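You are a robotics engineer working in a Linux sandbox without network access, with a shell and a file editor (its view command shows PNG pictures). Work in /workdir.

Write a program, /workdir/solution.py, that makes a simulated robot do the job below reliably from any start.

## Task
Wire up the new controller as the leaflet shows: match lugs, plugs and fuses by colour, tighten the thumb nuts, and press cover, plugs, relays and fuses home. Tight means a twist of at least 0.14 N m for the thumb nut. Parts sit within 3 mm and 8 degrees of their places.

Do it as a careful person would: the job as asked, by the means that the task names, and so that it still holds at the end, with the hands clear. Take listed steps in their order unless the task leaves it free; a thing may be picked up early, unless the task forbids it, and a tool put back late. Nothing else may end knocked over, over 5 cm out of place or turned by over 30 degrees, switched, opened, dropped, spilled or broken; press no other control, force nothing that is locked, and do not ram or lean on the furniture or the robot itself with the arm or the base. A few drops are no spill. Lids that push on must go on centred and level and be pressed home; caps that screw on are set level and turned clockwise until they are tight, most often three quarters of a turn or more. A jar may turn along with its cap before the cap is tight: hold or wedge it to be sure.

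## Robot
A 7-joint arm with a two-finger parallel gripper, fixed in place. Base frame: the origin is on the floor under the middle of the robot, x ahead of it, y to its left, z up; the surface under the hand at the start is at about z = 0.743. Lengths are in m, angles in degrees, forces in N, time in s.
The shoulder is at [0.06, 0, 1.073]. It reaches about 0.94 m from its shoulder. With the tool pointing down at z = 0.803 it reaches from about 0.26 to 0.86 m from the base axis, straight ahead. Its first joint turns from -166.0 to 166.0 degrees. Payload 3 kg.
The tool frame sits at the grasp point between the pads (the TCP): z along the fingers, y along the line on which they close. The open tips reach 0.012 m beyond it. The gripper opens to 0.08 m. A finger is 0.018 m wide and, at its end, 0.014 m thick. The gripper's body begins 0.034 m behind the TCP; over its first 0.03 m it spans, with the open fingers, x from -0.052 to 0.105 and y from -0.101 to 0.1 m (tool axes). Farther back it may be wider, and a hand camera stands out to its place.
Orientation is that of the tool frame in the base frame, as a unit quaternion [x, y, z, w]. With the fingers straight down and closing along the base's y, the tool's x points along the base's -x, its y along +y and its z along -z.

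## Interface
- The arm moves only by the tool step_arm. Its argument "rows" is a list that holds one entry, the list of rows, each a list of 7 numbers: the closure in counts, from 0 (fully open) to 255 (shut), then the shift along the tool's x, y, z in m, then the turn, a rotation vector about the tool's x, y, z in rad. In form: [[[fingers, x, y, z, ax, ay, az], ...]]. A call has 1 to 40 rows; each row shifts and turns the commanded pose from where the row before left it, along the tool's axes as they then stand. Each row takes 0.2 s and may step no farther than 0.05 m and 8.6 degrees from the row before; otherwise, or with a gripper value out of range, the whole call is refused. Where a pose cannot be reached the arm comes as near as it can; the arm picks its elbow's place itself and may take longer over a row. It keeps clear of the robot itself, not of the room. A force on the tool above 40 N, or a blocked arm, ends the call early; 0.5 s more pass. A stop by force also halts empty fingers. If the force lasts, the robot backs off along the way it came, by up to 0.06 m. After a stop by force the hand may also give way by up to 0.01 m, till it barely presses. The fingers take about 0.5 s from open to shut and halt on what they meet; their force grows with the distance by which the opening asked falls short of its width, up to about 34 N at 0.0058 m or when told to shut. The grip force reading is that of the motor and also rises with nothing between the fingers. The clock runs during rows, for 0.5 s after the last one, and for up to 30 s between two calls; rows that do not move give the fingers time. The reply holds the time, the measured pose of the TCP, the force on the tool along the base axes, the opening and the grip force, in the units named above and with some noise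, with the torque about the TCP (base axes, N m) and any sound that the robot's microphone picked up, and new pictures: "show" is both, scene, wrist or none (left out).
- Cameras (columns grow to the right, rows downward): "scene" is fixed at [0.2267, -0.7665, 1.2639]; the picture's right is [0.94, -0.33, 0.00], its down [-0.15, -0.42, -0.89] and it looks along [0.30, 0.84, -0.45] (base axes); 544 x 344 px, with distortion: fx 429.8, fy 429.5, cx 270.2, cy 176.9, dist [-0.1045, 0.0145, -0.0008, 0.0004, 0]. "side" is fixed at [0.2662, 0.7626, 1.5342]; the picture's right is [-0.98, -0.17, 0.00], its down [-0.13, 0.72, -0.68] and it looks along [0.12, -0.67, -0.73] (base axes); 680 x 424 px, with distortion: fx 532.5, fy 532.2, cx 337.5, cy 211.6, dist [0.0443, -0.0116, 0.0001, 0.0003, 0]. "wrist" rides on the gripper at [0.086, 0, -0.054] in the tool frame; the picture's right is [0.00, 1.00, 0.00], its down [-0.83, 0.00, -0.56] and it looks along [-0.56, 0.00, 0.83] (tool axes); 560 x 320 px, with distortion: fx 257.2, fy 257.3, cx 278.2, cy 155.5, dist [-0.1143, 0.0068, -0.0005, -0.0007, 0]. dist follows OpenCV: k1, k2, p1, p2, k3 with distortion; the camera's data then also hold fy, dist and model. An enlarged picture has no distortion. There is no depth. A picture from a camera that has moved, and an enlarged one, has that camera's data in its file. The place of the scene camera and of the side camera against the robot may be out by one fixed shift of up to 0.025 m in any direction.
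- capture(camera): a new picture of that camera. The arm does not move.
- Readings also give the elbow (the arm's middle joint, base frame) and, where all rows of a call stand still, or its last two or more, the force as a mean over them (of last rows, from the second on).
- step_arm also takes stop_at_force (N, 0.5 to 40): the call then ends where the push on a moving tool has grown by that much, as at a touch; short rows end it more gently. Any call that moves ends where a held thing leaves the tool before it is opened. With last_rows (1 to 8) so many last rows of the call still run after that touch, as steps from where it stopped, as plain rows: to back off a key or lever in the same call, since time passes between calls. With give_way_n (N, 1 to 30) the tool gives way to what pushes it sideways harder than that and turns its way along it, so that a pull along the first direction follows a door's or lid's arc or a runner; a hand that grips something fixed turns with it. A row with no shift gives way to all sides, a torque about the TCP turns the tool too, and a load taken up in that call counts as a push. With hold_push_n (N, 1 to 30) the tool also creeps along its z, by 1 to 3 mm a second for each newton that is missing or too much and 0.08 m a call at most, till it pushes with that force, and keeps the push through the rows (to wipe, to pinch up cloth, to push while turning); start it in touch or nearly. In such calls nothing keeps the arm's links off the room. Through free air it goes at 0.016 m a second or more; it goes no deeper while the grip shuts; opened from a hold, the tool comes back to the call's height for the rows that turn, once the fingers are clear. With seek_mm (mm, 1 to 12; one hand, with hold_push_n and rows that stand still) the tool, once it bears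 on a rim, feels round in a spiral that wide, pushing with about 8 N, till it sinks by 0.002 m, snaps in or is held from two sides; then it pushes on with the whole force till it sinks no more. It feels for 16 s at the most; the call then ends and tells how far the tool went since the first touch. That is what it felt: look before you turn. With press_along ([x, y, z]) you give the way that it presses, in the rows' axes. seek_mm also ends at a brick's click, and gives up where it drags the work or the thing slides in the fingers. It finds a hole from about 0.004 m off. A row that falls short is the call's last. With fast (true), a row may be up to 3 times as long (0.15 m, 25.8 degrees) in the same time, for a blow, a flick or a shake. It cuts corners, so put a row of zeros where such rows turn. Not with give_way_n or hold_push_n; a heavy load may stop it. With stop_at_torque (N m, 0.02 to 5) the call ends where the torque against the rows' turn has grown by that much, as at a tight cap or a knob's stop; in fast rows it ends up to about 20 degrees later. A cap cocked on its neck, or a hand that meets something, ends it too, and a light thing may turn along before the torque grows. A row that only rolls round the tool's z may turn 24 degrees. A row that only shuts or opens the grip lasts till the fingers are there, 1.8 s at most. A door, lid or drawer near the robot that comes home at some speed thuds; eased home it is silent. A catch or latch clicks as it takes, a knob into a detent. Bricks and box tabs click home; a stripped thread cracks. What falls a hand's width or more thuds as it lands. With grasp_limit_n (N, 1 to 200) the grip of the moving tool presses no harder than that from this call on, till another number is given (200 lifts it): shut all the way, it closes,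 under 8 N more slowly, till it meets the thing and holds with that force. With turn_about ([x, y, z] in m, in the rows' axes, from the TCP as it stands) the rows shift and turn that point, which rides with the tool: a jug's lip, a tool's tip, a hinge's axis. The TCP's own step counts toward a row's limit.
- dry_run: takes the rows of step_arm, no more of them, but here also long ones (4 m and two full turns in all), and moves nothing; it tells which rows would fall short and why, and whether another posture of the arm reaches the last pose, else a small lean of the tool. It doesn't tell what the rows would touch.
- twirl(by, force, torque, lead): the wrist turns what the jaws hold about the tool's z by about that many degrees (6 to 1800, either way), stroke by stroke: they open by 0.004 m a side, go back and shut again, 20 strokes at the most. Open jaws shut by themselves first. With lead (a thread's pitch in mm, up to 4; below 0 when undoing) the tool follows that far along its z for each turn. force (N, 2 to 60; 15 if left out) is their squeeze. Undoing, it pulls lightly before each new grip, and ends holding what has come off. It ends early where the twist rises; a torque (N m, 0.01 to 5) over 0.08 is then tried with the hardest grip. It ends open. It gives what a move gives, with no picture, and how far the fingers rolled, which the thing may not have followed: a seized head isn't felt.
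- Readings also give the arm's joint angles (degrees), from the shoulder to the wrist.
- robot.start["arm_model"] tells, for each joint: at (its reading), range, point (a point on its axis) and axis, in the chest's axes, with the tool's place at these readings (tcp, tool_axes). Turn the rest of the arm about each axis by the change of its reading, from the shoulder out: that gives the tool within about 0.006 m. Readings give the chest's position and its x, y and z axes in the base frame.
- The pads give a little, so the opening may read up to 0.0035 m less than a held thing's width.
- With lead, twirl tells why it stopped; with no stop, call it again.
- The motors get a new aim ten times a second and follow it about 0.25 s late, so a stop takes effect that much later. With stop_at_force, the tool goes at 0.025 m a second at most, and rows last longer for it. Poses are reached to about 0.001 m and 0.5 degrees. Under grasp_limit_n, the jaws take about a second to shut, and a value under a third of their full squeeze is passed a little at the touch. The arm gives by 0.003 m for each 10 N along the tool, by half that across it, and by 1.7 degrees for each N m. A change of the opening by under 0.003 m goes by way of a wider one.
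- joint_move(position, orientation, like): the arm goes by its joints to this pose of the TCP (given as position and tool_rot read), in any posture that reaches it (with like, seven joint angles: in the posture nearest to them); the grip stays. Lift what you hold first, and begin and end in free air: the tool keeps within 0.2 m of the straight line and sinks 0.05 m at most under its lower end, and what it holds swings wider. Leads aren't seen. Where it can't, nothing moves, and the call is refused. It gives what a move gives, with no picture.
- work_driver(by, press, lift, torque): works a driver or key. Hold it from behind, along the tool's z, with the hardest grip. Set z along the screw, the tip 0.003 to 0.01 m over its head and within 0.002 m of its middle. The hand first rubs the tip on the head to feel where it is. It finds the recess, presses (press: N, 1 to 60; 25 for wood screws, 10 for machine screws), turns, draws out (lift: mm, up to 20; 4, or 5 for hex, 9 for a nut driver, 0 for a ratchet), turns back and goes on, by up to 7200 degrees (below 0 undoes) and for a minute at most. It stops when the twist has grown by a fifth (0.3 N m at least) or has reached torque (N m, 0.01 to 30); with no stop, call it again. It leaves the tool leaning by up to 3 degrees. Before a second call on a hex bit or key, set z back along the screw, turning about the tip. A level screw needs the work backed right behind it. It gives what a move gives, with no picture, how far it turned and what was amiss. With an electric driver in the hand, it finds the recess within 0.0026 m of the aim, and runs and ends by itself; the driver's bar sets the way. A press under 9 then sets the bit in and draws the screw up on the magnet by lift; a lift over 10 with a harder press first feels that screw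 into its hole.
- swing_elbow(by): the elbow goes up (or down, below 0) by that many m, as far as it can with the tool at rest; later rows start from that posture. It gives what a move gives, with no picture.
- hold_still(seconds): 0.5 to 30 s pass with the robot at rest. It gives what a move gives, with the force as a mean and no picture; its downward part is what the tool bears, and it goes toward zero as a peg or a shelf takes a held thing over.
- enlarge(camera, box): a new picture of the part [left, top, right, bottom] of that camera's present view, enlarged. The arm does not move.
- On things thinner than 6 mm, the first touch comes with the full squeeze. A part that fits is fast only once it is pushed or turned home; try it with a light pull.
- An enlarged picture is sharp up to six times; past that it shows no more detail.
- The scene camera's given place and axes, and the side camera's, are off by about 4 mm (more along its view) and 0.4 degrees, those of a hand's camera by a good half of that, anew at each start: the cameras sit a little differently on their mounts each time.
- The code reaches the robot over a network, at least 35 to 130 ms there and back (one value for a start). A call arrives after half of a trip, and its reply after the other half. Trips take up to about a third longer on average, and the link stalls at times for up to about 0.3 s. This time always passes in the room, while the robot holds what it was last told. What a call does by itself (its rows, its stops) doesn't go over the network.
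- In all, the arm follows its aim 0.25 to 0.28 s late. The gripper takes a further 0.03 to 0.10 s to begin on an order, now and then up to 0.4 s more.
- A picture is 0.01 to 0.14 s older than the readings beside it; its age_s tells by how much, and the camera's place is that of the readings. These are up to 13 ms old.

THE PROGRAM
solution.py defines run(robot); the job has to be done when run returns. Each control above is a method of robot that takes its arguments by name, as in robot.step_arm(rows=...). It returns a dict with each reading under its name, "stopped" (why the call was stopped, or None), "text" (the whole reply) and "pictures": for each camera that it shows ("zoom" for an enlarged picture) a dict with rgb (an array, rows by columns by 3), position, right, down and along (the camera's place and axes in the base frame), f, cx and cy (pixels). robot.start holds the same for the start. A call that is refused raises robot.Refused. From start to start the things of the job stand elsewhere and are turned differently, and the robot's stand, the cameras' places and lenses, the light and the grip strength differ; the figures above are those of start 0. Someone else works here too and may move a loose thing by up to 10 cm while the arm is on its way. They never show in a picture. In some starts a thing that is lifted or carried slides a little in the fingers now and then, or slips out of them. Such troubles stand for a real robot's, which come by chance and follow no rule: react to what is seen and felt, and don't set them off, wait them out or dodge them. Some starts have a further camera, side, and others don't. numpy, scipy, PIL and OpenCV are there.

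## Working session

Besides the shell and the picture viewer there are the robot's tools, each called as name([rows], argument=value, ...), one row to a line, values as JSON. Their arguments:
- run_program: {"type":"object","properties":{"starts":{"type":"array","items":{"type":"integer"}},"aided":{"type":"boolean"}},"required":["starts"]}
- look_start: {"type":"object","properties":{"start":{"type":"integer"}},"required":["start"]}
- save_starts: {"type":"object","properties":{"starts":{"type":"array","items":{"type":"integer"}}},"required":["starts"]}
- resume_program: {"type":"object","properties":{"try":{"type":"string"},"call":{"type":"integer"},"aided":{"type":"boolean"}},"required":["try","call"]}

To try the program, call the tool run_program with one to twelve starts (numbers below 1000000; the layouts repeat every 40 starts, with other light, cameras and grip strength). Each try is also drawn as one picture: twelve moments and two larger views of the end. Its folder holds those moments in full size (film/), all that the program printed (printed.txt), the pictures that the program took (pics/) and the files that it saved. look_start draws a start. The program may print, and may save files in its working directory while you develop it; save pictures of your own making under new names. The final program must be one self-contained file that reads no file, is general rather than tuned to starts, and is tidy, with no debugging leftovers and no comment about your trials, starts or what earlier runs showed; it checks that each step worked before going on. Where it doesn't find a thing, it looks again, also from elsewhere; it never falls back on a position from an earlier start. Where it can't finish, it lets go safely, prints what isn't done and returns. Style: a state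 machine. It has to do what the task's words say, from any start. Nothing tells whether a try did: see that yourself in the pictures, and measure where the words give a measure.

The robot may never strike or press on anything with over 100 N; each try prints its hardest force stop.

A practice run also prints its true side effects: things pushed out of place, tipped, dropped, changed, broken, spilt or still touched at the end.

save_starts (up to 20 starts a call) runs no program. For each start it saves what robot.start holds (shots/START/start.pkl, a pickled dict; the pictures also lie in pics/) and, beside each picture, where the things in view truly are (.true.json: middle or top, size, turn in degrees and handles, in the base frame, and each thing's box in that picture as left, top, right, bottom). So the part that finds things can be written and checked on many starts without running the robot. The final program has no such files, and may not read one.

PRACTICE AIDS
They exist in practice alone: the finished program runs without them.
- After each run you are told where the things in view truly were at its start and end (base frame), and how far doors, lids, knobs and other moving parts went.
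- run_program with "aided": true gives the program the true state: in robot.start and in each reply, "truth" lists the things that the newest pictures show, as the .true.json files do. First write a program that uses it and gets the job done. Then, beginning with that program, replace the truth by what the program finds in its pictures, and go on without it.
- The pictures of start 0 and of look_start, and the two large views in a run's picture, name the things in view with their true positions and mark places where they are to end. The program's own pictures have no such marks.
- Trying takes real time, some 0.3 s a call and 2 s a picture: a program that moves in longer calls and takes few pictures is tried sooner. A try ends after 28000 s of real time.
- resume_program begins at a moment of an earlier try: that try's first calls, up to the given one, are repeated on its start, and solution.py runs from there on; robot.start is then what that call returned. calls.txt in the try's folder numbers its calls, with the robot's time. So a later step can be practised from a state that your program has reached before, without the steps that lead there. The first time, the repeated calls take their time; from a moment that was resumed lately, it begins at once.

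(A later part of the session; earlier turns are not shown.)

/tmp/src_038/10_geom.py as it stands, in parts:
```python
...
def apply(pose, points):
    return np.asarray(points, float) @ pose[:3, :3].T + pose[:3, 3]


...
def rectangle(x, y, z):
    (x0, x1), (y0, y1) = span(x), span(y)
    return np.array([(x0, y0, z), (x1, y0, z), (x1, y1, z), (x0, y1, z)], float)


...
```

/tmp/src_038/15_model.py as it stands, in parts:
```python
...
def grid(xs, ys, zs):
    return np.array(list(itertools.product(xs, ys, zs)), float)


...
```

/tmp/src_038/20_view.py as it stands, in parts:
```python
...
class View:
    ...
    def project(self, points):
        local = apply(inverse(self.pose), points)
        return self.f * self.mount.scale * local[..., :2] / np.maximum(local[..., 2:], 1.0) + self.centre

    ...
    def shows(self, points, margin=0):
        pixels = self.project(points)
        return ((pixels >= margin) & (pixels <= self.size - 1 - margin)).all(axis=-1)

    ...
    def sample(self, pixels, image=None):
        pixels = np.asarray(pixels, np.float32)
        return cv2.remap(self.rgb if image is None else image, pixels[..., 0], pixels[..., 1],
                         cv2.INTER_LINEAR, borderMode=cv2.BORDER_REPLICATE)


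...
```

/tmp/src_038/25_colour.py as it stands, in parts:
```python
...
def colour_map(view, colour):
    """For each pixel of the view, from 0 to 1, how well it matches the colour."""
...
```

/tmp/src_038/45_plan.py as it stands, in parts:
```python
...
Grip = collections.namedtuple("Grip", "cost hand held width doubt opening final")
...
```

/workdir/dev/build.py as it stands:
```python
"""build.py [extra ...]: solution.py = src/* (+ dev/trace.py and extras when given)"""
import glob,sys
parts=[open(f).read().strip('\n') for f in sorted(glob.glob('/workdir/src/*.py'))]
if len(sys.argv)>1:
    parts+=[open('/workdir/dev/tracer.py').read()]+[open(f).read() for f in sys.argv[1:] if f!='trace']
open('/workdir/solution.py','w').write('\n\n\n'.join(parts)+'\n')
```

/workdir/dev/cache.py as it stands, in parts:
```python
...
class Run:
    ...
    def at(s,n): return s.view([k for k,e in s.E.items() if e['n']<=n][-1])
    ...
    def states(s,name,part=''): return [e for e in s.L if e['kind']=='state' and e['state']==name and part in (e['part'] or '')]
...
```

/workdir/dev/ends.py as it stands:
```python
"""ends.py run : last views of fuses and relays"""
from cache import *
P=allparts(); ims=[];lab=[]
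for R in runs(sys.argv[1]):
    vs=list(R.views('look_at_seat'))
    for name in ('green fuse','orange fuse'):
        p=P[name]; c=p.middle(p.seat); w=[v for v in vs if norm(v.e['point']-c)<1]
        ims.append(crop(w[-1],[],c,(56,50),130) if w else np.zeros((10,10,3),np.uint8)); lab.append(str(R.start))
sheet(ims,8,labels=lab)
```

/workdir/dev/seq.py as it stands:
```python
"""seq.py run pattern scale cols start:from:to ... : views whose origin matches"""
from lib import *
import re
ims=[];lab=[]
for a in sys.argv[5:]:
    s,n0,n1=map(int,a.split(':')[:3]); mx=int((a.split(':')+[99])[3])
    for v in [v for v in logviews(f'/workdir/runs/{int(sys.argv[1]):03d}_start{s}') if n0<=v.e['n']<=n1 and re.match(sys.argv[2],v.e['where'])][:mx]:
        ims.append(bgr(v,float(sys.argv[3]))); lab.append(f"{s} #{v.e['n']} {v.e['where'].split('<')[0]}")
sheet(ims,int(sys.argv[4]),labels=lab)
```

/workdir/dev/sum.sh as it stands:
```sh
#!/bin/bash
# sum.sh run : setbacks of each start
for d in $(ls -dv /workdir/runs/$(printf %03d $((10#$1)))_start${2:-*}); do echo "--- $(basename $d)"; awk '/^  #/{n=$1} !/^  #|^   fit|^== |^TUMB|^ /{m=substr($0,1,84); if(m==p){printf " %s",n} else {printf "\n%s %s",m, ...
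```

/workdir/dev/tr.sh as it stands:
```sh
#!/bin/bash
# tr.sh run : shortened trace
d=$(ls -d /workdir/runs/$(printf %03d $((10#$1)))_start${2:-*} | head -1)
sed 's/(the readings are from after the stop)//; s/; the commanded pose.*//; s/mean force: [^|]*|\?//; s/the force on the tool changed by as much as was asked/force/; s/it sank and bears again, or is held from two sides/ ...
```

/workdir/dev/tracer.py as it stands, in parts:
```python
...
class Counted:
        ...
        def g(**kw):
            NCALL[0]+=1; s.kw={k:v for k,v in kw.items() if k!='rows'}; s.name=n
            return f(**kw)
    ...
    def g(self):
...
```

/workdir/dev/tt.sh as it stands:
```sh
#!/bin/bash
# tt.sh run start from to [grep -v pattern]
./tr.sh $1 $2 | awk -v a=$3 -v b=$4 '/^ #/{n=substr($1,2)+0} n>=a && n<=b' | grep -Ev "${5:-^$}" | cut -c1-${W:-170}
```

View /tmp/m.png

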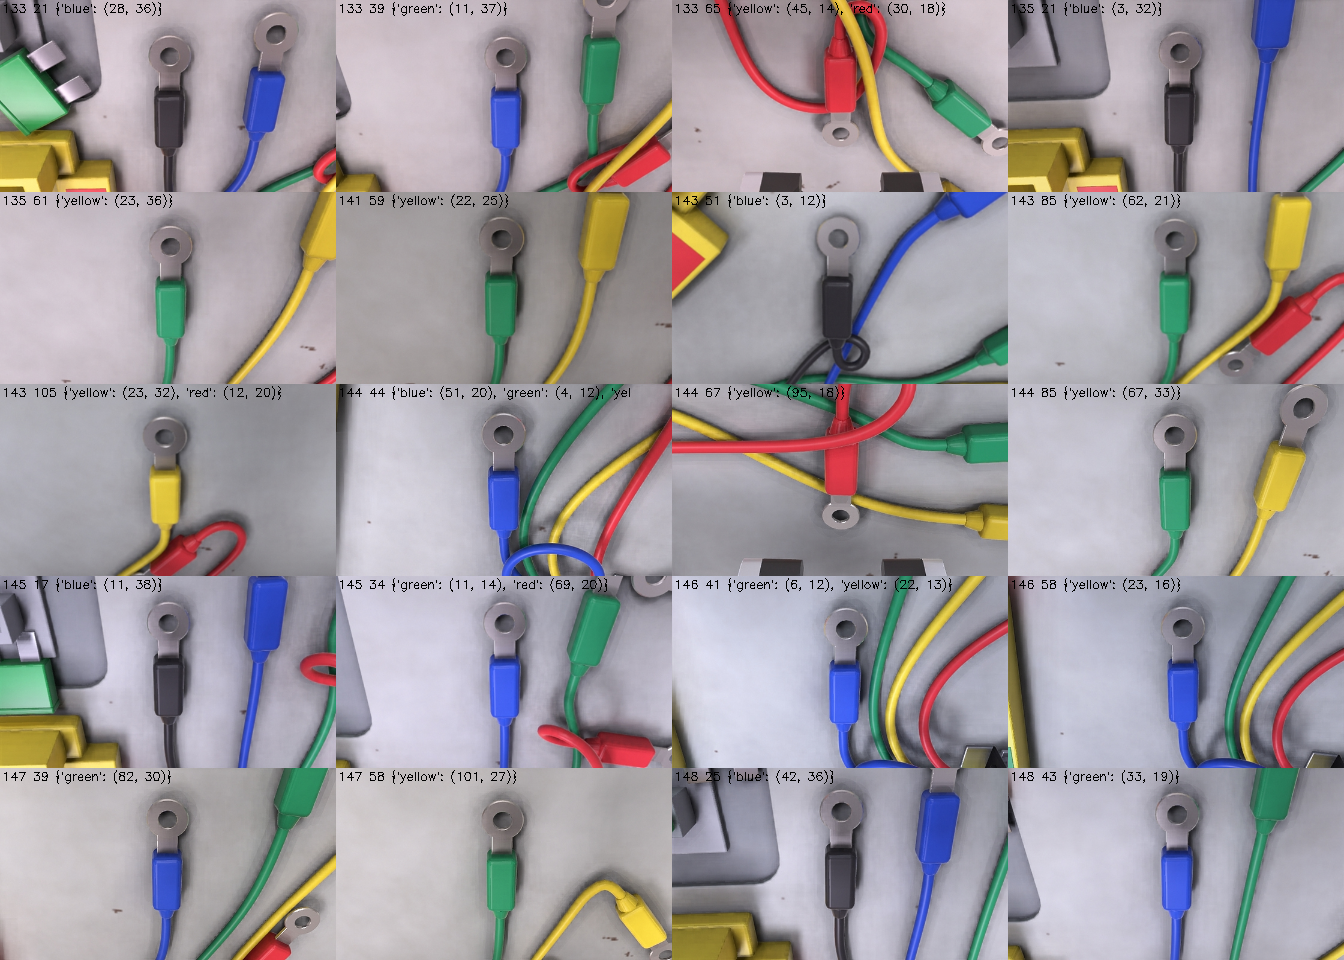

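```bash
cd /workdir/dev; cat > t_tri.py <<'E'
from cache import *
r=Run('039',162); a,b=r.at(34),r.at(36); w=r.at(33)
e=[e for e in r.states('pick_up','blue')][0]; g=Grip(*e['grip'])
pts=np.array([grid(np.arange(90,170,1.),np.arange(100,170,1.),[z]) for z in range(1,46,2)])
ims=[]
for c in ('red','green'):
    m=np.min([v.sample(v.project(pts),colour_map(v,c))*v.shows(pts) for v in (w,b)],axis=0)>0.6
    h=(m*pts[...,2]).max(axis=0).reshape(80,70); lo=np.where(m,pts[...,2],99).min(axis=0).reshape(80,70); mid=np.where(h>0,(h+lo)/2,0)
    im=cv2.resize(cv2.applyColorMap((mid*5.5).astype(np.uint8),cv2.COLORMAP_TURBO),None,fx=6,fy=6,interpolation=0)
    for s in (-1,1):
        q=apply(g.hand,rectangle(17.6,sorted((s*g.opening/2,s*(g.opening/2+13.5))),12.2))
        cv2.polylines(im,[np.rint((q[:,1::-1]-(100,90))*6).astype(np.int32)],True,(255,255,255))
    for i in range(0,80,6):
        for j in range(0,70,6):
            if mid[i,j]: cv2.putText(im,f'{mid[i,j]:.0f}',(j*6,i*6),0,0.4,(255,255,255))
    ims.append(im)
cv2.imwrite('/tmp/m.png',np.hstack(ims))
E
python t_tri.py
```

```text
(no output)
```

View /tmp/m.png

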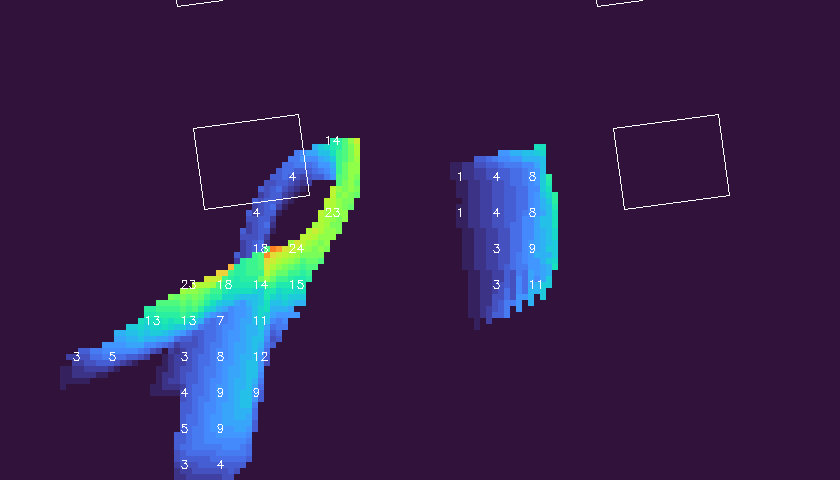

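```bash
cd /workdir/dev; W=150 ./tt.sh 038 219 770 782 'xxx' | head -24; W=150 ./tt.sh 038 202 1207 1216 'xxx' | head -18;  W=150 ./tt.sh 036 178 813 822 'xxx' | head -18; python seq.py 038 'approach' 0.7 3 219:772:776:1 202:1209:1243:2
```

```text
 #770 t1350 travel<look_around p[214.9 -199.4 239.6] y0 l26 d[-0. 0.6 0.8] F[-0.6 0.4 -0.6] w49.7/0 
 #771 view 126 look_around<search at [160. -200. 5.]
 #772 view 127 identify<identify at [145. -234. 6.]
 fit lying_pose q0.88 at[145.1 -233. 6.3] x[-0.43 -0.9 0.01] z[0. 0.01 1. ]
== plan white plug (after call 772, cpu 93)
 route cost 5.2 w20/24 y65 l0 m56 -> seat y-0 l0 m47 coil -65
== approach white plug (after call 772, cpu 93)
 #773 t1354 travel<approach p[145.6 -232. 64.2] y65 l1 d[0. 0.1 0.5] F[-0.1 0.2 -0.7] w24.5/0 
 #774 view 128 approach at [144. -235. 6.]
 fit approach q0.93 at[144.9 -232.9 6.6] moved[-0.2 0.1 0.3 0.3 0.2 0. ]
 fit approach q0.85 at[144.9 -232.9 6.6] moved[0. 0. -0.1 0.1 0.3 0.1]
== pick_up white plug (after call 774, cpu 93)
 #775 t1356 settle<reach_down p[144.8 -231.9 33.1] y65 l1 d[-0.5 -0. 1.2] F[-1.1 -0.2 0.4] w24.5/0 
 #776 t1356 settle<reach_down p[145.5 -232.3 32.6] y65 l1 d[0.1 -0.3 0.7] F[-0.2 0.1 -0.7] w24.5/0 
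 #777 t1358 touch<reach_down p[146.2 -232.3 25.3] y65 l1 d[0. 0. 0.] F[-0.4 -0.3 0.9] w24.5/1 stop 6: force
 #778 t1359 reach_down<pick_up p[146.1 -232.2 25.3] y65 l1 d[-0.1 0.1 -0.6] F[0.1 -0.1 0.6] w24.5/0 
 #779 t1360 reach_down<pick_up p[145.7 -232.1 31.6] y65 l1 d[-0.5 0.1 -0.3] F[0.7 -0.1 -0.3] w24.5/0 
 #780 t1361 settle<reach_down p[144. -230.7 31.5] y65 l0 d[0.1 0.6 -0.4] F[-0. 0.1 0.8] w24.5/0 
 #781 t1363 touch<reach_down p[144.2 -231. 12.9] y65 l0 d[0.3 0.3 -1.1] F[0.6 -0.7 0.1] w24.5/0 
 #782 t1365 grasp<pick_up p[144.2 -231.3 13.1] y65 l0 d[0.3 0. -0.9] F[-0. 0. -0.1] w20.0/7 
 #1208 t2254 look<identify p[215.1 -200.8 239.8] y0 l26 d[0.3 -0.8 1. ] F[0.1 -0.1 0.3] w49.1/0 
 #1209 view 385 identify<identify at [125. -245. 6.]
 fit lying_pose q0.88 at[126.6 -243.6 6.3] x[-0.41 -0.91 0. ] z[0.01 -0. 1. ]
== plan white plug (after call 1209, cpu 294)
 route cost 5.2 w20/24 y66 l0 m54 -> seat y-0 l-0 m47 coil -66
== approach white plug (after call 1209, cpu 294)
 #1210 t2258 travel<approach p[127.3 -242. 66.4] y66 l0 d[0.3 0.6 2.6] F[0.1 -0.4 0. ] w24.6/0 
 #1211 view 386 approach at [126. -245. 6.]
 fit approach q0.94 at[126.2 -243.5 6.4] moved[-0.4 0.1 0.1 -0.2 -0.1 0.5]
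 fit approach q0.75 at[126.2 -243.4 6.3] moved[0.1 0. -0.1 -0. -0.2 0. ]
== pick_up white plug (after call 1211, cpu 294)
 #1212 t2260 settle<reach_down p[127.3 -242. 34.3] y66 l0 d[0.7 0.5 2.8] F[-0.1 -0.9 -0.4] w24.6/0 
 #1213 t2261 settle<reach_down p[126.6 -242.6 32. ] y66 l0 d[0. -0. 0.5] F[0.3 -0.4 0.3] w24.6/0 
 #1214 t2262 touch<reach_down p[126.2 -243.3 25.4] y66 l0 d[0. 0. 0.] F[-1.4 -0.1 1.5] w24.3/0 stop 5: force
 #1215 t2263 reach_down<pick_up p[126.3 -243.3 26.3] y66 l0 d[0.1 0. 0.3] F[0.1 -0.6 0.2] w24.1/0 
 #1216 t2264 reach_down<pick_up p[126.2 -242.9 31.4] y66 l0 d[0. 0.4 -0.2] F[0.4 -0.1 0.3] w24.1/0 
 #813 t1337 travel<look_around p[215. -201.9 240.7] y-0 l26 d[0.1 -1.9 1.9] F[-0.4 -0.2 -0.2] w49.2/0 
 #814 view 123 look_around<search at [160. -200. 5.]
 #815 view 124 identify<identify at [139. -254. 6.]
 fit lying_pose q0.90 at[141.3 -244.1 6.2] x[-0.34 -0.94 0.01] z[0. 0.01 1. ]
== plan white plug (after call 815, cpu 63)
 route cost 4.7 w20/24 y70 l1 m58 -> seat y0 l0 m47 coil -70
== approach white plug (after call 815, cpu 63)
 #816 t1342 travel<approach p[141.6 -243.1 66.6] y70 l1 d[-0.1 -0.1 1.7] F[0.6 -0.1 -0.1] w24.4/0 
 #817 view 125 approach at [141. -246. 6.]
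 fit approach q0.86 at[141.5 -244.1 6.7] moved[0.2 0. 0.5 0.7 0.2 -0.1]
 fit approach q0.87 at[141.4 -244.1 6.7] moved[-0.1 -0. 0. -0.1 -0.2 0.1]
== pick_up white plug (after call 817, cpu 63)
 #818 t1344 settle<reach_down p[141.5 -243.6 33.5] y70 l1 d[-0.3 -0.6 1.4] F[0.5 0.5 0.8] w24.4/0 
 #819 t1344 settle<reach_down p[142.5 -243.8 32.5] y70 l1 d[0.7 -0.8 0.4] F[-0.4 -0.4 -0.3] w24.4/0 
 #820 t1345 settle<reach_down p[141.2 -243.6 32.6] y70 l1 d[-0.6 -0.6 0.4] F[0.6 -0.4 -0.5] w24.4/0 
 #821 t1347 touch<reach_down p[141.8 -243.2 26. ] y70 l1 d[0. 0. 0.] F[-0.3 -0.3 1.2] w24.4/0 stop 6: force
 #822 t1348 reach_down<pick_up p[141.8 -243.2 26.1] y70 l1 d[-0. -0. -0.5] F[0.7 -0.6 0.7] w24.4/0 
```

View /tmp/m.png

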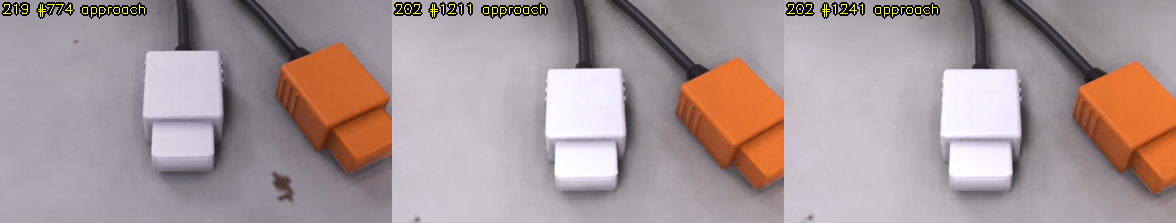

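```bash
cd /workdir; python dev/build.py trace; cp -r src /tmp/src_041
```

```text
(no output)
```

run_program(starts=[243,244,245,248,249,250,252,253,254,255,256,260])

```text
start 243: the program ran to its end; ended at 1516 s after 888 calls; force stops 0; side effects: none; picture: runs/041_start243/film.png
truly, at the start (base frame, m): red power lug middle [0.435, 0.539, 0.75], turned -113.0 degrees; yellow power lug middle [0.409, 0.661, 0.748], turned -60.0 degrees; green power lug middle [0.372, 0.559, 0.748], turned -45.0 degrees; blue power lug middle [0.363, 0.518, 0.748], turned -51.0 degrees; black power lug middle [0.353, 0.479, 0.748], turned -45.0 degrees; thumb nut middle [0.127, 0.526, 0.75], turned -60.0 degrees; thumb nut middle [0.153, 0.495, 0.75], turned -45.0 degrees; thumb nut middle [0.223, 0.381, 0.75], turned -43.0 degrees; thumb nut middle [0.177, 0.436, 0.75], turned -54.0 degrees; thumb nut middle [0.259, 0.358, 0.75], turned 170.0 degrees; terminal cover middle [0.3, 0.691, 0.752], turned 47.0 degrees; white throttle plug middle [0.643, 0.242, 0.749], turned 41.0 degrees; orange hall plug middle [0.704, 0.263, 0.749], turned 51.0 degrees; purple brake plug middle [0.764, 0.324, 0.749], turned 43.0 degrees; power relay middle [0.177, 0.559, 0.765], turned -45.0 degrees; power relay middle [0.273, 0.567, 0.757], turned -45.0 degrees
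truly, at the end (base frame, m): red power lug middle [0.361, 0.41, 0.761], turned 47.0 degrees; yellow power lug middle [0.39, 0.379, 0.761], turned 46.0 degrees; green power lug middle [0.42, 0.349, 0.761], turned 45.0 degrees; blue power lug middle [0.449, 0.32, 0.761], turned 48.0 degrees; black power lug middle [0.479, 0.289, 0.761], turned 45.0 degrees; thumb nut middle [0.407, 0.336, 0.772], turned -43.0 degrees; thumb nut middle [0.347, 0.395, 0.772], turned 129.0 degrees; thumb nut middle [0.436, 0.306, 0.772], turned -79.0 degrees; thumb nut middle [0.377, 0.366, 0.772], turned 46.0 degrees; thumb nut middle [0.466, 0.276, 0.772], turned 168.0 degrees; terminal cover middle [0.407, 0.336, 0.777], turned -45.0 degrees; white throttle plug middle [0.558, 0.278, 0.759], turned -45.0 degrees; orange hall plug middle [0.585, 0.252, 0.759], turned -44.0 degrees; purple brake plug middle [0.612, 0.225, 0.759], turned -45.0 degrees; power relay middle [0.49, 0.196, 0.775], turned -45.0 degrees; power relay middle [0.53, 0.156, 0.774], turned -45.0 degrees

start 244: the program ran to its end; ended at 1496 s after 837 calls; force stops 0; side effects: none; picture: runs/041_start244/film.png
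truly, at the start (base frame, m): red power lug middle [0.432, 0.715, 0.748], turned -66.0 degrees; yellow power lug middle [0.379, 0.678, 0.748], turned -44.0 degrees; green power lug middle [0.359, 0.642, 0.748], turned -49.0 degrees; blue power lug middle [0.357, 0.593, 0.748], turned -45.0 degrees; black power lug middle [0.353, 0.549, 0.748], turned -45.0 degrees; thumb nut middle [0.118, 0.6, 0.75], turned -43.0 degrees; thumb nut middle [0.151, 0.562, 0.75], turned 50.0 degrees; thumb nut middle [0.189, 0.541, 0.75], turned -42.0 degrees; thumb nut middle [0.227, 0.48, 0.75], turned -37.0 degrees; thumb nut middle [0.239, 0.437, 0.75], turned 36.0 degrees; terminal cover middle [0.266, 0.792, 0.752], turned 68.0 degrees; white throttle plug middle [0.643, 0.336, 0.749], turned 42.0 degrees; orange hall plug middle [0.711, 0.355, 0.749], turned 44.0 degrees; purple brake plug middle [0.767, 0.4, 0.749], turned 52.0 degrees; power relay middle [0.107, 0.659, 0.754], turned 3.0 degrees; power relay middle [0.217, 0.589, 0.765], turned -45.0 degrees
truly, at the end (base frame, m): red power lug middle [0.36, 0.479, 0.761], turned 45.0 degrees; yellow power lug middle [0.39, 0.449, 0.761], turned 45.0 degrees; green power lug middle [0.419, 0.42, 0.761], turned 45.0 degrees; blue power lug middle [0.448, 0.391, 0.761], turned 49.0 degrees; black power lug middle [0.479, 0.36, 0.761], turned 45.0 degrees; thumb nut middle [0.436, 0.377, 0.772], turned -102.0 degrees; thumb nut middle [0.466, 0.347, 0.772], turned 152.0 degrees; thumb nut middle [0.407, 0.407, 0.772], turned 83.0 degrees; thumb nut middle [0.377, 0.436, 0.772], turned -48.0 degrees; thumb nut middle [0.347, 0.466, 0.772], turned -11.0 degrees; terminal cover middle [0.407, 0.407, 0.777], turned -45.0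 degrees; white throttle plug middle [0.558, 0.349, 0.759], turned -45.0 degrees; orange hall plug middle [0.585, 0.322, 0.759], turned -45.0 degrees; purple brake plug middle [0.612, 0.295, 0.759], turned -45.0 degrees; power relay middle [0.53, 0.226, 0.774], turned -45.0 degrees; power relay middle [0.49, 0.266, 0.775], turned -45.0 degrees

start 245: the program ran to its end; ended at 1628 s after 917 calls; force stops 0; side effects: none; picture: runs/041_start245/film.png
truly, at the start (base frame, m): red power lug middle [0.412, 0.57, 0.748], turned 35.0 degrees; yellow power lug middle [0.331, 0.538, 0.748], turned -38.0 degrees; green power lug middle [0.292, 0.506, 0.748], turned -41.0 degrees; blue power lug middle [0.277, 0.466, 0.748], turned -51.0 degrees; black power lug middle [0.314, 0.391, 0.748], turned -45.0 degrees; thumb nut middle [0.049, 0.452, 0.75], turned -40.0 degrees; thumb nut middle [0.073, 0.417, 0.75], turned 131.0 degrees; thumb nut middle [0.098, 0.378, 0.75], turned -43.0 degrees; thumb nut middle [0.143, 0.363, 0.75], turned -45.0 degrees; thumb nut middle [0.179, 0.339, 0.75], turned -48.0 degrees; terminal cover middle [0.269, 0.698, 0.752], turned 54.0 degrees; white throttle plug middle [0.575, 0.177, 0.749], turned 52.0 degrees; orange hall plug middle [0.612, 0.231, 0.749], turned 42.0 degrees; purple brake plug middle [0.695, 0.267, 0.749], turned 48.0 degrees; power relay middle [0.196, 0.547, 0.76], turned -159.0 degrees; power relay middle [0.169, 0.493, 0.76], turned -51.0 degrees
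truly, at the end (base frame, m): red power lug middle [0.291, 0.338, 0.761], turned 44.0 degrees; yellow power lug middle [0.319, 0.308, 0.761], turned 45.0 degrees; green power lug middle [0.349, 0.278, 0.761], turned 46.0 degrees; blue power lug middle [0.378, 0.249, 0.761], turned 47.0 degrees; black power lug middle [0.408, 0.219, 0.761], turned 44.0 degrees; thumb nut middle [0.395, 0.206, 0.772], turned 77.0 degrees; thumb nut middle [0.366, 0.235, 0.772], turned -136.0 degrees; thumb nut middle [0.336, 0.265, 0.772], turned 37.0 degrees; thumb nut middle [0.306, 0.295, 0.772], turned -66.0 degrees; thumb nut middle [0.276, 0.325, 0.772], turned -93.0 degrees; terminal cover middle [0.336, 0.265, 0.777], turned -45.0 degrees; white throttle plug middle [0.487, 0.208, 0.758], turned -45.0 degrees; orange hall plug middle [0.514, 0.181, 0.759], turned -43.0 degrees; purple brake plug middle [0.541, 0.154, 0.759], turned -45.0 degrees; power relay middle [0.419, 0.125, 0.774], turned -45.0 degrees; power relay middle [0.459, 0.085, 0.775], turned -45.0 degrees

start 248: the program ran to its end; ended at 1474 s after 858 calls; force stops 0; side effects: none; picture: runs/041_start248/film.png
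truly, at the start (base frame, m): red power lug middle [0.412, 0.51, 0.748], turned -46.0 degrees; yellow power lug middle [0.409, 0.451, 0.748], turned -40.0 degrees; green power lug middle [0.37, 0.43, 0.748], turned -41.0 degrees; blue power lug middle [0.365, 0.372, 0.748], turned -50.0 degrees; black power lug middle [0.353, 0.337, 0.748], turned -45.0 degrees; thumb nut middle [0.123, 0.39, 0.75], turned -40.0 degrees; thumb nut middle [0.154, 0.356, 0.75], turned -41.0 degrees; thumb nut middle [0.224, 0.241, 0.75], turned -43.0 degrees; thumb nut middle [0.171, 0.301, 0.75], turned -54.0 degrees; thumb nut middle [0.247, 0.272, 0.75], turned 135.0 degrees; terminal cover middle [0.315, 0.558, 0.752], turned 41.0 degrees; white throttle plug middle [0.659, 0.138, 0.749], turned 51.0 degrees; orange hall plug middle [0.709, 0.151, 0.749], turned 51.0 degrees; purple brake plug middle [0.759, 0.174, 0.749], turned 49.0 degrees; power relay middle [0.177, 0.417, 0.765], turned -45.0 degrees; power relay middle [0.217, 0.377, 0.765], turned -45.0 degrees
truly, at the end (base frame, m): red power lug middle [0.361, 0.268, 0.761], turned 47.0 degrees; yellow power lug middle [0.39, 0.237, 0.761], turned 46.0 degrees; green power lug middle [0.419, 0.208, 0.761], turned 46.0 degrees; blue power lug middle [0.448, 0.179, 0.761], turned 49.0 degrees; black power lug middle [0.479, 0.148, 0.761], turned 47.0 degrees; thumb nut middle [0.377, 0.224, 0.772], turned -125.0 degrees; thumb nut middle [0.407, 0.194, 0.772], turned 62.0 degrees; thumb nut middle [0.466, 0.135, 0.772], turned -1.0 degrees; thumb nut middle [0.436, 0.165, 0.772], turned -104.0 degrees; thumb nut middle [0.347, 0.254, 0.772], turned -45.0 degrees; terminal cover middle [0.407, 0.194, 0.777], turned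 -45.0 degrees; white throttle plug middle [0.558, 0.137, 0.759], turned -44.0 degrees; orange hall plug middle [0.585, 0.11, 0.759], turned -45.0 degrees; purple brake plug middle [0.612, 0.083, 0.759], turned -45.0 degrees; power relay middle [0.49, 0.054, 0.775], turned -45.0 degrees; power relay middle [0.529, 0.013, 0.775], turned -46.0 degrees

start 249: the program ran to its end; ended at 1803 s after 1063 calls; force stops 0; side effects: none; picture: runs/041_start249/film.png
truly, at the start (base frame, m): red power lug middle [0.432, 0.503, 0.749], turned 121.0 degrees; yellow power lug middle [0.398, 0.524, 0.748], turned -49.0 degrees; green power lug middle [0.373, 0.487, 0.748], turned -45.0 degrees; blue power lug middle [0.348, 0.465, 0.748], turned -47.0 degrees; black power lug middle [0.384, 0.397, 0.748], turned -39.0 degrees; thumb nut middle [0.091, 0.449, 0.75], turned -121.0 degrees; thumb nut middle [0.128, 0.411, 0.75], turned -45.0 degrees; thumb nut middle [0.182, 0.398, 0.75], turned -41.0 degrees; thumb nut middle [0.202, 0.309, 0.75], turned -60.0 degrees; thumb nut middle [0.244, 0.333, 0.75], turned -45.0 degrees; terminal cover middle [0.344, 0.64, 0.752], turned 51.0 degrees; white throttle plug middle [0.651, 0.165, 0.749], turned 46.0 degrees; orange hall plug middle [0.677, 0.236, 0.749], turned 43.0 degrees; purple brake plug middle [0.75, 0.282, 0.749], turned 46.0 degrees; power relay middle [0.094, 0.483, 0.754], turned 5.0 degrees; power relay middle [0.217, 0.448, 0.765], turned -45.0 degrees
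truly, at the end (base frame, m): red power lug middle [0.36, 0.339, 0.761], turned 49.0 degrees; yellow power lug middle [0.39, 0.308, 0.761], turned 45.0 degrees; green power lug middle [0.419, 0.278, 0.761], turned 45.0 degrees; blue power lug middle [0.449, 0.249, 0.761], turned 47.0 degrees; black power lug middle [0.479, 0.219, 0.761], turned 45.0 degrees; thumb nut middle [0.347, 0.325, 0.772], turned -177.0 degrees; thumb nut middle [0.377, 0.295, 0.772], turned -7.0 degrees; thumb nut middle [0.466, 0.206, 0.772], turned 84.0 degrees; thumb nut middle [0.436, 0.235, 0.772], turned -91.0 degrees; thumb nut middle [0.407, 0.265, 0.772], turned -121.0 degrees; terminal cover middle [0.407, 0.265, 0.777], turned -45.0 degrees; white throttle plug middle [0.558, 0.208, 0.759], turned -45.0 degrees; orange hall plug middle [0.585, 0.181, 0.759], turned -45.0 degrees; purple brake plug middle [0.612, 0.154, 0.759], turned -45.0 degrees; power relay middle [0.53, 0.085, 0.774], turned -46.0 degrees; power relay middle [0.49, 0.125, 0.775], turned -45.0 degrees

start 250: the program ran to its end; ended at 1411 s after 818 calls; force stops 0; side effects: none; picture: runs/041_start250/film.png
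truly, at the start (base frame, m): red power lug middle [0.428, 0.56, 0.748], turned -41.0 degrees; yellow power lug middle [0.388, 0.552, 0.748], turned -44.0 degrees; green power lug middle [0.378, 0.514, 0.748], turned -51.0 degrees; blue power lug middle [0.343, 0.489, 0.748], turned -37.0 degrees; black power lug middle [0.381, 0.4, 0.748], turned -50.0 degrees; thumb nut middle [0.104, 0.441, 0.75], turned -35.0 degrees; thumb nut middle [0.177, 0.402, 0.75], turned -40.0 degrees; thumb nut middle [0.15, 0.371, 0.75], turned -150.0 degrees; thumb nut middle [0.22, 0.365, 0.75], turned -46.0 degrees; thumb nut middle [0.198, 0.325, 0.75], turned -147.0 degrees; terminal cover middle [0.355, 0.651, 0.752], turned -147.0 degrees; white throttle plug middle [0.676, 0.188, 0.749], turned 39.0 degrees; orange hall plug middle [0.719, 0.205, 0.749], turned 49.0 degrees; purple brake plug middle [0.759, 0.277, 0.749], turned 49.0 degrees; power relay middle [0.203, 0.556, 0.76], turned -167.0 degrees; power relay middle [0.188, 0.46, 0.765], turned -157.0 degrees
truly, at the end (base frame, m): red power lug middle [0.361, 0.338, 0.761], turned 48.0 degrees; yellow power lug middle [0.39, 0.309, 0.761], turned 47.0 degrees; green power lug middle [0.42, 0.279, 0.761], turned 48.0 degrees; blue power lug middle [0.449, 0.249, 0.761], turned 49.0 degrees; black power lug middle [0.479, 0.219, 0.761], turned 44.0 degrees; thumb nut middle [0.407, 0.265, 0.772], turned 1.0 degrees; thumb nut middle [0.436, 0.235, 0.772], turned 58.0 degrees; thumb nut middle [0.377, 0.295, 0.772], turned -40.0 degrees; thumb nut middle [0.466, 0.206, 0.772], turned 21.0 degrees; thumb nut middle [0.347, 0.325, 0.772], turned -104.0 degrees; terminal cover middle [0.407, 0.265, 0.777], turned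 135.0 degrees; white throttle plug middle [0.558, 0.208, 0.758], turned -45.0 degrees; orange hall plug middle [0.585, 0.181, 0.759], turned -45.0 degrees; purple brake plug middle [0.612, 0.154, 0.759], turned -45.0 degrees; power relay middle [0.49, 0.125, 0.774], turned -46.0 degrees; power relay middle [0.53, 0.085, 0.774], turned -46.0 degrees

start 252: the program ran to its end; ended at 1720 s after 939 calls; force stops 4, the hardest at 40 N; side effects: none; picture: runs/041_start252/film.png
truly, at the start (base frame, m): red power lug middle [0.386, 0.717, 0.748], turned -37.0 degrees; yellow power lug middle [0.35, 0.682, 0.748], turned -46.0 degrees; green power lug middle [0.286, 0.658, 0.748], turned -45.0 degrees; blue power lug middle [0.282, 0.603, 0.748], turned -41.0 degrees; black power lug middle [0.285, 0.55, 0.748], turned -45.0 degrees; thumb nut middle [0.027, 0.601, 0.75], turned 96.0 degrees; thumb nut middle [0.055, 0.562, 0.75], turned -42.0 degrees; thumb nut middle [0.112, 0.547, 0.75], turned -55.0 degrees; thumb nut middle [0.133, 0.501, 0.75], turned 128.0 degrees; thumb nut middle [0.156, 0.462, 0.75], turned -170.0 degrees; terminal cover middle [0.24, 0.772, 0.752], turned 43.0 degrees; white throttle plug middle [0.573, 0.348, 0.749], turned 48.0 degrees; orange hall plug middle [0.626, 0.366, 0.749], turned 40.0 degrees; purple brake plug middle [0.661, 0.406, 0.749], turned 43.0 degrees; power relay middle [0.106, 0.629, 0.765], turned -45.0 degrees; power relay middle [0.146, 0.589, 0.765], turned -45.0 degrees
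truly, at the end (base frame, m): red power lug middle [0.29, 0.48, 0.761], turned 46.0 degrees; yellow power lug middle [0.319, 0.449, 0.761], turned 44.0 degrees; green power lug middle [0.349, 0.42, 0.761], turned 46.0 degrees; blue power lug middle [0.377, 0.391, 0.761], turned 49.0 degrees; black power lug middle [0.408, 0.361, 0.761], turned 48.0 degrees; thumb nut middle [0.276, 0.466, 0.772], turned 38.0 degrees; thumb nut middle [0.366, 0.377, 0.772], turned 96.0 degrees; thumb nut middle [0.395, 0.347, 0.772], turned -102.0 degrees; thumb nut middle [0.336, 0.407, 0.772], turned 127.0 degrees; thumb nut middle [0.306, 0.436, 0.772], turned 62.0 degrees; terminal cover middle [0.336, 0.407, 0.777], turned -45.0 degrees; white throttle plug middle [0.487, 0.349, 0.759], turned -44.0 degrees; orange hall plug middle [0.514, 0.322, 0.759], turned -44.0 degrees; purple brake plug middle [0.541, 0.295, 0.759], turned -45.0 degrees; power relay middle [0.419, 0.267, 0.774], turned -46.0 degrees; power relay middle [0.459, 0.226, 0.775], turned -45.0 degrees

start 253: the program ran to its end; ended at 2454 s after 1305 calls; force stops 0; side effects: none; picture: runs/041_start253/film.png
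truly, at the start (base frame, m): red power lug middle [0.477, 0.432, 0.749], turned -91.0 degrees; yellow power lug middle [0.416, 0.504, 0.748], turned -42.0 degrees; green power lug middle [0.423, 0.446, 0.748], turned -44.0 degrees; blue power lug middle [0.413, 0.406, 0.748], turned -47.0 degrees; black power lug middle [0.392, 0.375, 0.748], turned -46.0 degrees; thumb nut middle [0.153, 0.415, 0.75], turned -47.0 degrees; thumb nut middle [0.211, 0.379, 0.75], turned -41.0 degrees; thumb nut middle [0.201, 0.318, 0.75], turned -11.0 degrees; thumb nut middle [0.256, 0.313, 0.75], turned 127.0 degrees; thumb nut middle [0.26, 0.254, 0.75], turned -162.0 degrees; terminal cover middle [0.322, 0.578, 0.752], turned -148.0 degrees; white throttle plug middle [0.679, 0.167, 0.749], turned 42.0 degrees; orange hall plug middle [0.741, 0.178, 0.749], turned 47.0 degrees; purple brake plug middle [0.797, 0.218, 0.749], turned 50.0 degrees; power relay middle [0.212, 0.453, 0.765], turned -45.0 degrees; power relay middle [0.252, 0.412, 0.765], turned -45.0 degrees
truly, at the end (base frame, m): red power lug middle [0.402, 0.338, 0.75], turned 4.0 degrees; yellow power lug middle [0.425, 0.274, 0.765], turned 50.0 degrees; green power lug middle [0.456, 0.243, 0.761], turned 47.0 degrees; blue power lug middle [0.485, 0.213, 0.761], turned 43.0 degrees; black power lug middle [0.514, 0.184, 0.761], turned 47.0 degrees; thumb nut middle [0.262, 0.347, 0.75], turned -120.0 degrees; thumb nut middle [0.442, 0.23, 0.772], turned 23.0 degrees; thumb nut middle [0.201, 0.318, 0.75], turned -11.0 degrees; thumb nut middle [0.501, 0.17, 0.772], turned -131.0 degrees; thumb nut middle [0.472, 0.2, 0.772], turned 52.0 degrees; terminal cover middle [0.322, 0.578, 0.752], turned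 -148.0 degrees; white throttle plug middle [0.699, 0.157, 0.749], turned 19.0 degrees; orange hall plug middle [0.741, 0.178, 0.749], turned 47.0 degrees; purple brake plug middle [0.797, 0.218, 0.749], turned 50.0 degrees; power relay middle [0.212, 0.453, 0.765], turned -45.0 degrees; power relay middle [0.254, 0.413, 0.765], turned -45.0 degrees

start 254: the program ran to its end; ended at 1555 s after 991 calls; force stops 0; side effects: none; picture: runs/041_start254/film.png
truly, at the start (base frame, m): red power lug middle [0.363, 0.648, 0.748], turned -43.0 degrees; yellow power lug middle [0.317, 0.628, 0.748], turned -41.0 degrees; green power lug middle [0.31, 0.554, 0.748], turned -40.0 degrees; blue power lug middle [0.266, 0.548, 0.748], turned -43.0 degrees; black power lug middle [0.31, 0.483, 0.748], turned -45.0 degrees; thumb nut middle [0.053, 0.521, 0.75], turned -58.0 degrees; thumb nut middle [0.069, 0.477, 0.75], turned -72.0 degrees; thumb nut middle [0.112, 0.465, 0.75], turned -45.0 degrees; thumb nut middle [0.151, 0.392, 0.75], turned -96.0 degrees; thumb nut middle [0.186, 0.351, 0.75], turned -131.0 degrees; terminal cover middle [0.281, 0.712, 0.752], turned 43.0 degrees; white throttle plug middle [0.588, 0.25, 0.749], turned 39.0 degrees; orange hall plug middle [0.617, 0.283, 0.749], turned 48.0 degrees; purple brake plug middle [0.695, 0.328, 0.749], turned 43.0 degrees; power relay middle [0.106, 0.559, 0.765], turned -45.0 degrees; power relay middle [0.146, 0.518, 0.765], turned -45.0 degrees
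truly, at the end (base frame, m): red power lug middle [0.29, 0.409, 0.761], turned 46.0 degrees; yellow power lug middle [0.32, 0.379, 0.761], turned 46.0 degrees; green power lug middle [0.349, 0.349, 0.761], turned 45.0 degrees; blue power lug middle [0.38, 0.319, 0.761], turned 45.0 degrees; black power lug middle [0.408, 0.29, 0.761], turned 46.0 degrees; thumb nut middle [0.306, 0.366, 0.772], turned 5.0 degrees; thumb nut middle [0.276, 0.395, 0.772], turned 27.0 degrees; thumb nut middle [0.395, 0.276, 0.772], turned 72.0 degrees; thumb nut middle [0.366, 0.306, 0.772], turned -16.0 degrees; thumb nut middle [0.336, 0.336, 0.772], turned -175.0 degrees; terminal cover middle [0.336, 0.336, 0.777], turned 135.0 degrees; white throttle plug middle [0.487, 0.278, 0.758], turned -44.0 degrees; orange hall plug middle [0.514, 0.251, 0.759], turned -45.0 degrees; purple brake plug middle [0.541, 0.224, 0.759], turned -45.0 degrees; power relay middle [0.459, 0.155, 0.775], turned -45.0 degrees; power relay middle [0.419, 0.195, 0.775], turned -45.0 degrees

start 255: the program ran to its end; ended at 1552 s after 910 calls; force stops 0; side effects: none; picture: runs/041_start255/film.png
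truly, at the start (base frame, m): red power lug middle [0.391, 0.683, 0.748], turned -46.0 degrees; yellow power lug middle [0.35, 0.67, 0.748], turned -47.0 degrees; green power lug middle [0.344, 0.603, 0.748], turned -38.0 degrees; blue power lug middle [0.315, 0.568, 0.748], turned -46.0 degrees; black power lug middle [0.321, 0.516, 0.748], turned -48.0 degrees; thumb nut middle [0.095, 0.574, 0.75], turned 18.0 degrees; thumb nut middle [0.122, 0.539, 0.75], turned -46.0 degrees; thumb nut middle [0.182, 0.451, 0.75], turned -28.0 degrees; thumb nut middle [0.151, 0.484, 0.75], turned -179.0 degrees; thumb nut middle [0.205, 0.417, 0.75], turned 51.0 degrees; terminal cover middle [0.231, 0.759, 0.752], turned -177.0 degrees; white throttle plug middle [0.641, 0.295, 0.749], turned 39.0 degrees; orange hall plug middle [0.667, 0.323, 0.749], turned 44.0 degrees; purple brake plug middle [0.711, 0.374, 0.749], turned 41.0 degrees; power relay middle [0.133, 0.643, 0.76], turned -24.0 degrees; power relay middle [0.182, 0.554, 0.765], turned -45.0 degrees
truly, at the end (base frame, m): red power lug middle [0.325, 0.444, 0.761], turned 45.0 degrees; yellow power lug middle [0.354, 0.414, 0.761], turned 45.0 degrees; green power lug middle [0.384, 0.384, 0.761], turned 45.0 degrees; blue power lug middle [0.414, 0.355, 0.761], turned 45.0 degrees; black power lug middle [0.445, 0.324, 0.761], turned 41.0 degrees; thumb nut middle [0.371, 0.371, 0.772], turned 149.0 degrees; thumb nut middle [0.312, 0.431, 0.772], turned 76.0 degrees; thumb nut middle [0.401, 0.342, 0.772], turned 123.0 degrees; thumb nut middle [0.431, 0.312, 0.772], turned 146.0 degrees; thumb nut middle [0.342, 0.401, 0.772], turned 13.0 degrees; terminal cover middle [0.371, 0.371, 0.777], turned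 135.0 degrees; white throttle plug middle [0.523, 0.314, 0.759], turned -45.0 degrees; orange hall plug middle [0.549, 0.287, 0.759], turned -44.0 degrees; purple brake plug middle [0.576, 0.26, 0.759], turned -45.0 degrees; power relay middle [0.495, 0.19, 0.775], turned -45.0 degrees; power relay middle [0.454, 0.231, 0.775], turned -45.0 degrees

start 256: the program ran to its end; ended at 1516 s after 880 calls; force stops 1, the hardest at 40 N; side effects: none; picture: runs/041_start256/film.png
truly, at the start (base frame, m): red power lug middle [0.472, 0.47, 0.748], turned 104.0 degrees; yellow power lug middle [0.437, 0.51, 0.748], turned -51.0 degrees; green power lug middle [0.404, 0.489, 0.748], turned -47.0 degrees; blue power lug middle [0.42, 0.415, 0.748], turned -46.0 degrees; black power lug middle [0.402, 0.37, 0.748], turned -42.0 degrees; thumb nut middle [0.142, 0.388, 0.75], turned -148.0 degrees; thumb nut middle [0.172, 0.431, 0.75], turned 74.0 degrees; thumb nut middle [0.207, 0.343, 0.75], turned -37.0 degrees; thumb nut middle [0.254, 0.323, 0.75], turned -18.0 degrees; thumb nut middle [0.313, 0.233, 0.75], turned -60.0 degrees; terminal cover middle [0.378, 0.666, 0.752], turned 70.0 degrees; white throttle plug middle [0.691, 0.185, 0.749], turned 43.0 degrees; orange hall plug middle [0.756, 0.172, 0.749], turned 44.0 degrees; purple brake plug middle [0.796, 0.226, 0.749], turned 48.0 degrees; power relay middle [0.224, 0.533, 0.754], turned -126.0 degrees; power relay middle [0.252, 0.412, 0.765], turned -45.0 degrees
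truly, at the end (base frame, m): red power lug middle [0.397, 0.303, 0.761], turned 46.0 degrees; yellow power lug middle [0.425, 0.273, 0.761], turned 46.0 degrees; green power lug middle [0.454, 0.243, 0.761], turned 47.0 degrees; blue power lug middle [0.484, 0.214, 0.761], turned 46.0 degrees; black power lug middle [0.514, 0.184, 0.761], turned 47.0 degrees; thumb nut middle [0.412, 0.26, 0.772], turned -27.0 degrees; thumb nut middle [0.442, 0.23, 0.772], turned -156.0 degrees; thumb nut middle [0.501, 0.17, 0.772], turned 149.0 degrees; thumb nut middle [0.383, 0.289, 0.772], turned 100.0 degrees; thumb nut middle [0.472, 0.2, 0.772], turned -53.0 degrees; terminal cover middle [0.442, 0.23, 0.777], turned 135.0 degrees; white throttle plug middle [0.593, 0.172, 0.759], turned -45.0 degrees; orange hall plug middle [0.62, 0.145, 0.759], turned -45.0 degrees; purple brake plug middle [0.647, 0.118, 0.759], turned -45.0 degrees; power relay middle [0.566, 0.049, 0.774], turned -45.0 degrees; power relay middle [0.525, 0.089, 0.775], turned -45.0 degrees

start 260: the program ran to its end; ended at 1725 s after 983 calls; force stops 0; side effects: none; picture: runs/041_start260/film.png
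truly, at the start (base frame, m): red power lug middle [0.329, 0.583, 0.748], turned 64.0 degrees; yellow power lug middle [0.296, 0.567, 0.748], turned -38.0 degrees; green power lug middle [0.256, 0.543, 0.748], turned -47.0 degrees; blue power lug middle [0.263, 0.486, 0.748], turned -45.0 degrees; black power lug middle [0.229, 0.465, 0.748], turned -47.0 degrees; thumb nut middle [0.009, 0.481, 0.75], turned -42.0 degrees; thumb nut middle [0.04, 0.458, 0.75], turned -57.0 degrees; thumb nut middle [0.06, 0.419, 0.75], turned -45.0 degrees; thumb nut middle [0.105, 0.398, 0.75], turned -23.0 degrees; thumb nut middle [0.127, 0.352, 0.75], turned -32.0 degrees; terminal cover middle [0.257, 0.77, 0.752], turned -157.0 degrees; white throttle plug middle [0.532, 0.223, 0.749], turned 51.0 degrees; orange hall plug middle [0.592, 0.245, 0.749], turned 51.0 degrees; purple brake plug middle [0.632, 0.319, 0.749], turned 44.0 degrees; power relay middle [0.115, 0.576, 0.754], turned -73.0 degrees; power relay middle [0.18, 0.597, 0.76], turned -15.0 degrees
truly, at the end (base frame, m): red power lug middle [0.255, 0.374, 0.761], turned 43.0 degrees; yellow power lug middle [0.284, 0.343, 0.761], turned 45.0 degrees; green power lug middle [0.313, 0.314, 0.761], turned 48.0 degrees; blue power lug middle [0.343, 0.284, 0.761], turned 47.0 degrees; black power lug middle [0.373, 0.254, 0.761], turned 45.0 degrees; thumb nut middle [0.36, 0.241, 0.772], turned 69.0 degrees; thumb nut middle [0.33, 0.271, 0.772], turned -118.0 degrees; thumb nut middle [0.301, 0.301, 0.772], turned 114.0 degrees; thumb nut middle [0.271, 0.33, 0.772], turned 59.0 degrees; thumb nut middle [0.241, 0.36, 0.772], turned 177.0 degrees; terminal cover middle [0.301, 0.301, 0.777], turned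 135.0 degrees; white throttle plug middle [0.452, 0.243, 0.759], turned -45.0 degrees; orange hall plug middle [0.479, 0.216, 0.759], turned -43.0 degrees; purple brake plug middle [0.506, 0.189, 0.759], turned -45.0 degrees; power relay middle [0.424, 0.12, 0.774], turned -44.0 degrees; power relay middle [0.384, 0.16, 0.775], turned -45.0 degrees
```

```bash
cd /workdir/dev; ./sum.sh 041 | cut -c1-150; python ends.py 041
```

```text
--- 041_start243
green lug: the red lug is in the way #57
nut red: it is no longer where it was seen #523
The controller is wired up. #888
--- 041_start244
The controller is wired up. #837
--- 041_start245
The controller is wired up. #917
--- 041_start248
The controller is wired up. #858
--- 041_start249
green fuse: the fingers do not hold it as planned #952
The controller is wired up. #1063
--- 041_start250
The controller is wired up. #818
--- 041_start252
green fuse: the fingers do not hold it as planned #731
green fuse: there was no room to grip it #746
green fuse: it does not go in #809 #827
green fuse: stopped in row 30: the held thing left the tool; the commanded pose is n #829
green fuse: it is not seen at its seat #837
The controller is wired up. #939
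--- 041_start253
green lug: the red lug is in the way #60
red lug: stopped in row 5: the force on the tool changed by as much as was asked; th #72
red lug: the fingers meet something beside it #156 #211
red lug: there was no room to grip it #229
red lug: the fingers do not hold it as planned #250
red lug: stopped in row 1: the force on the tool changed by as much as was asked; th #281
red lug: stopped in row 11: the force on the tool changed by as much as was asked; t #314
red lug: stopped in row 5: the force on the tool changed by as much as was asked; th #340
red lug: there was no room to grip it #703 #746 #791
SKIPPED red lug #795
yellow lug: it is not seen at its seat #803
green lug: it is not home yet #922 #945 #967
nut black: it is no longer where it was seen #1003
nut green: stopped in row 19: the held thing left the tool; the co #1202
OUT OF TIME #1300
Not done: nut yellow stud, cover, white plug, orange plug, purple plug, #1305
--- 041_start254
The controller is wired up. #991
--- 041_start255
orange fuse: it does not go in #849
orange fuse: it has slid in the fingers #852
The controller is wired up. #910
--- 041_start256
green fuse: the fingers do not hold it as planned #745
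The controller is wired up. #880
--- 041_start260
blue lug: it has slid in the fingers #49
yellow lug: it is not home yet #178 #198
The controller is wired up. #983
```

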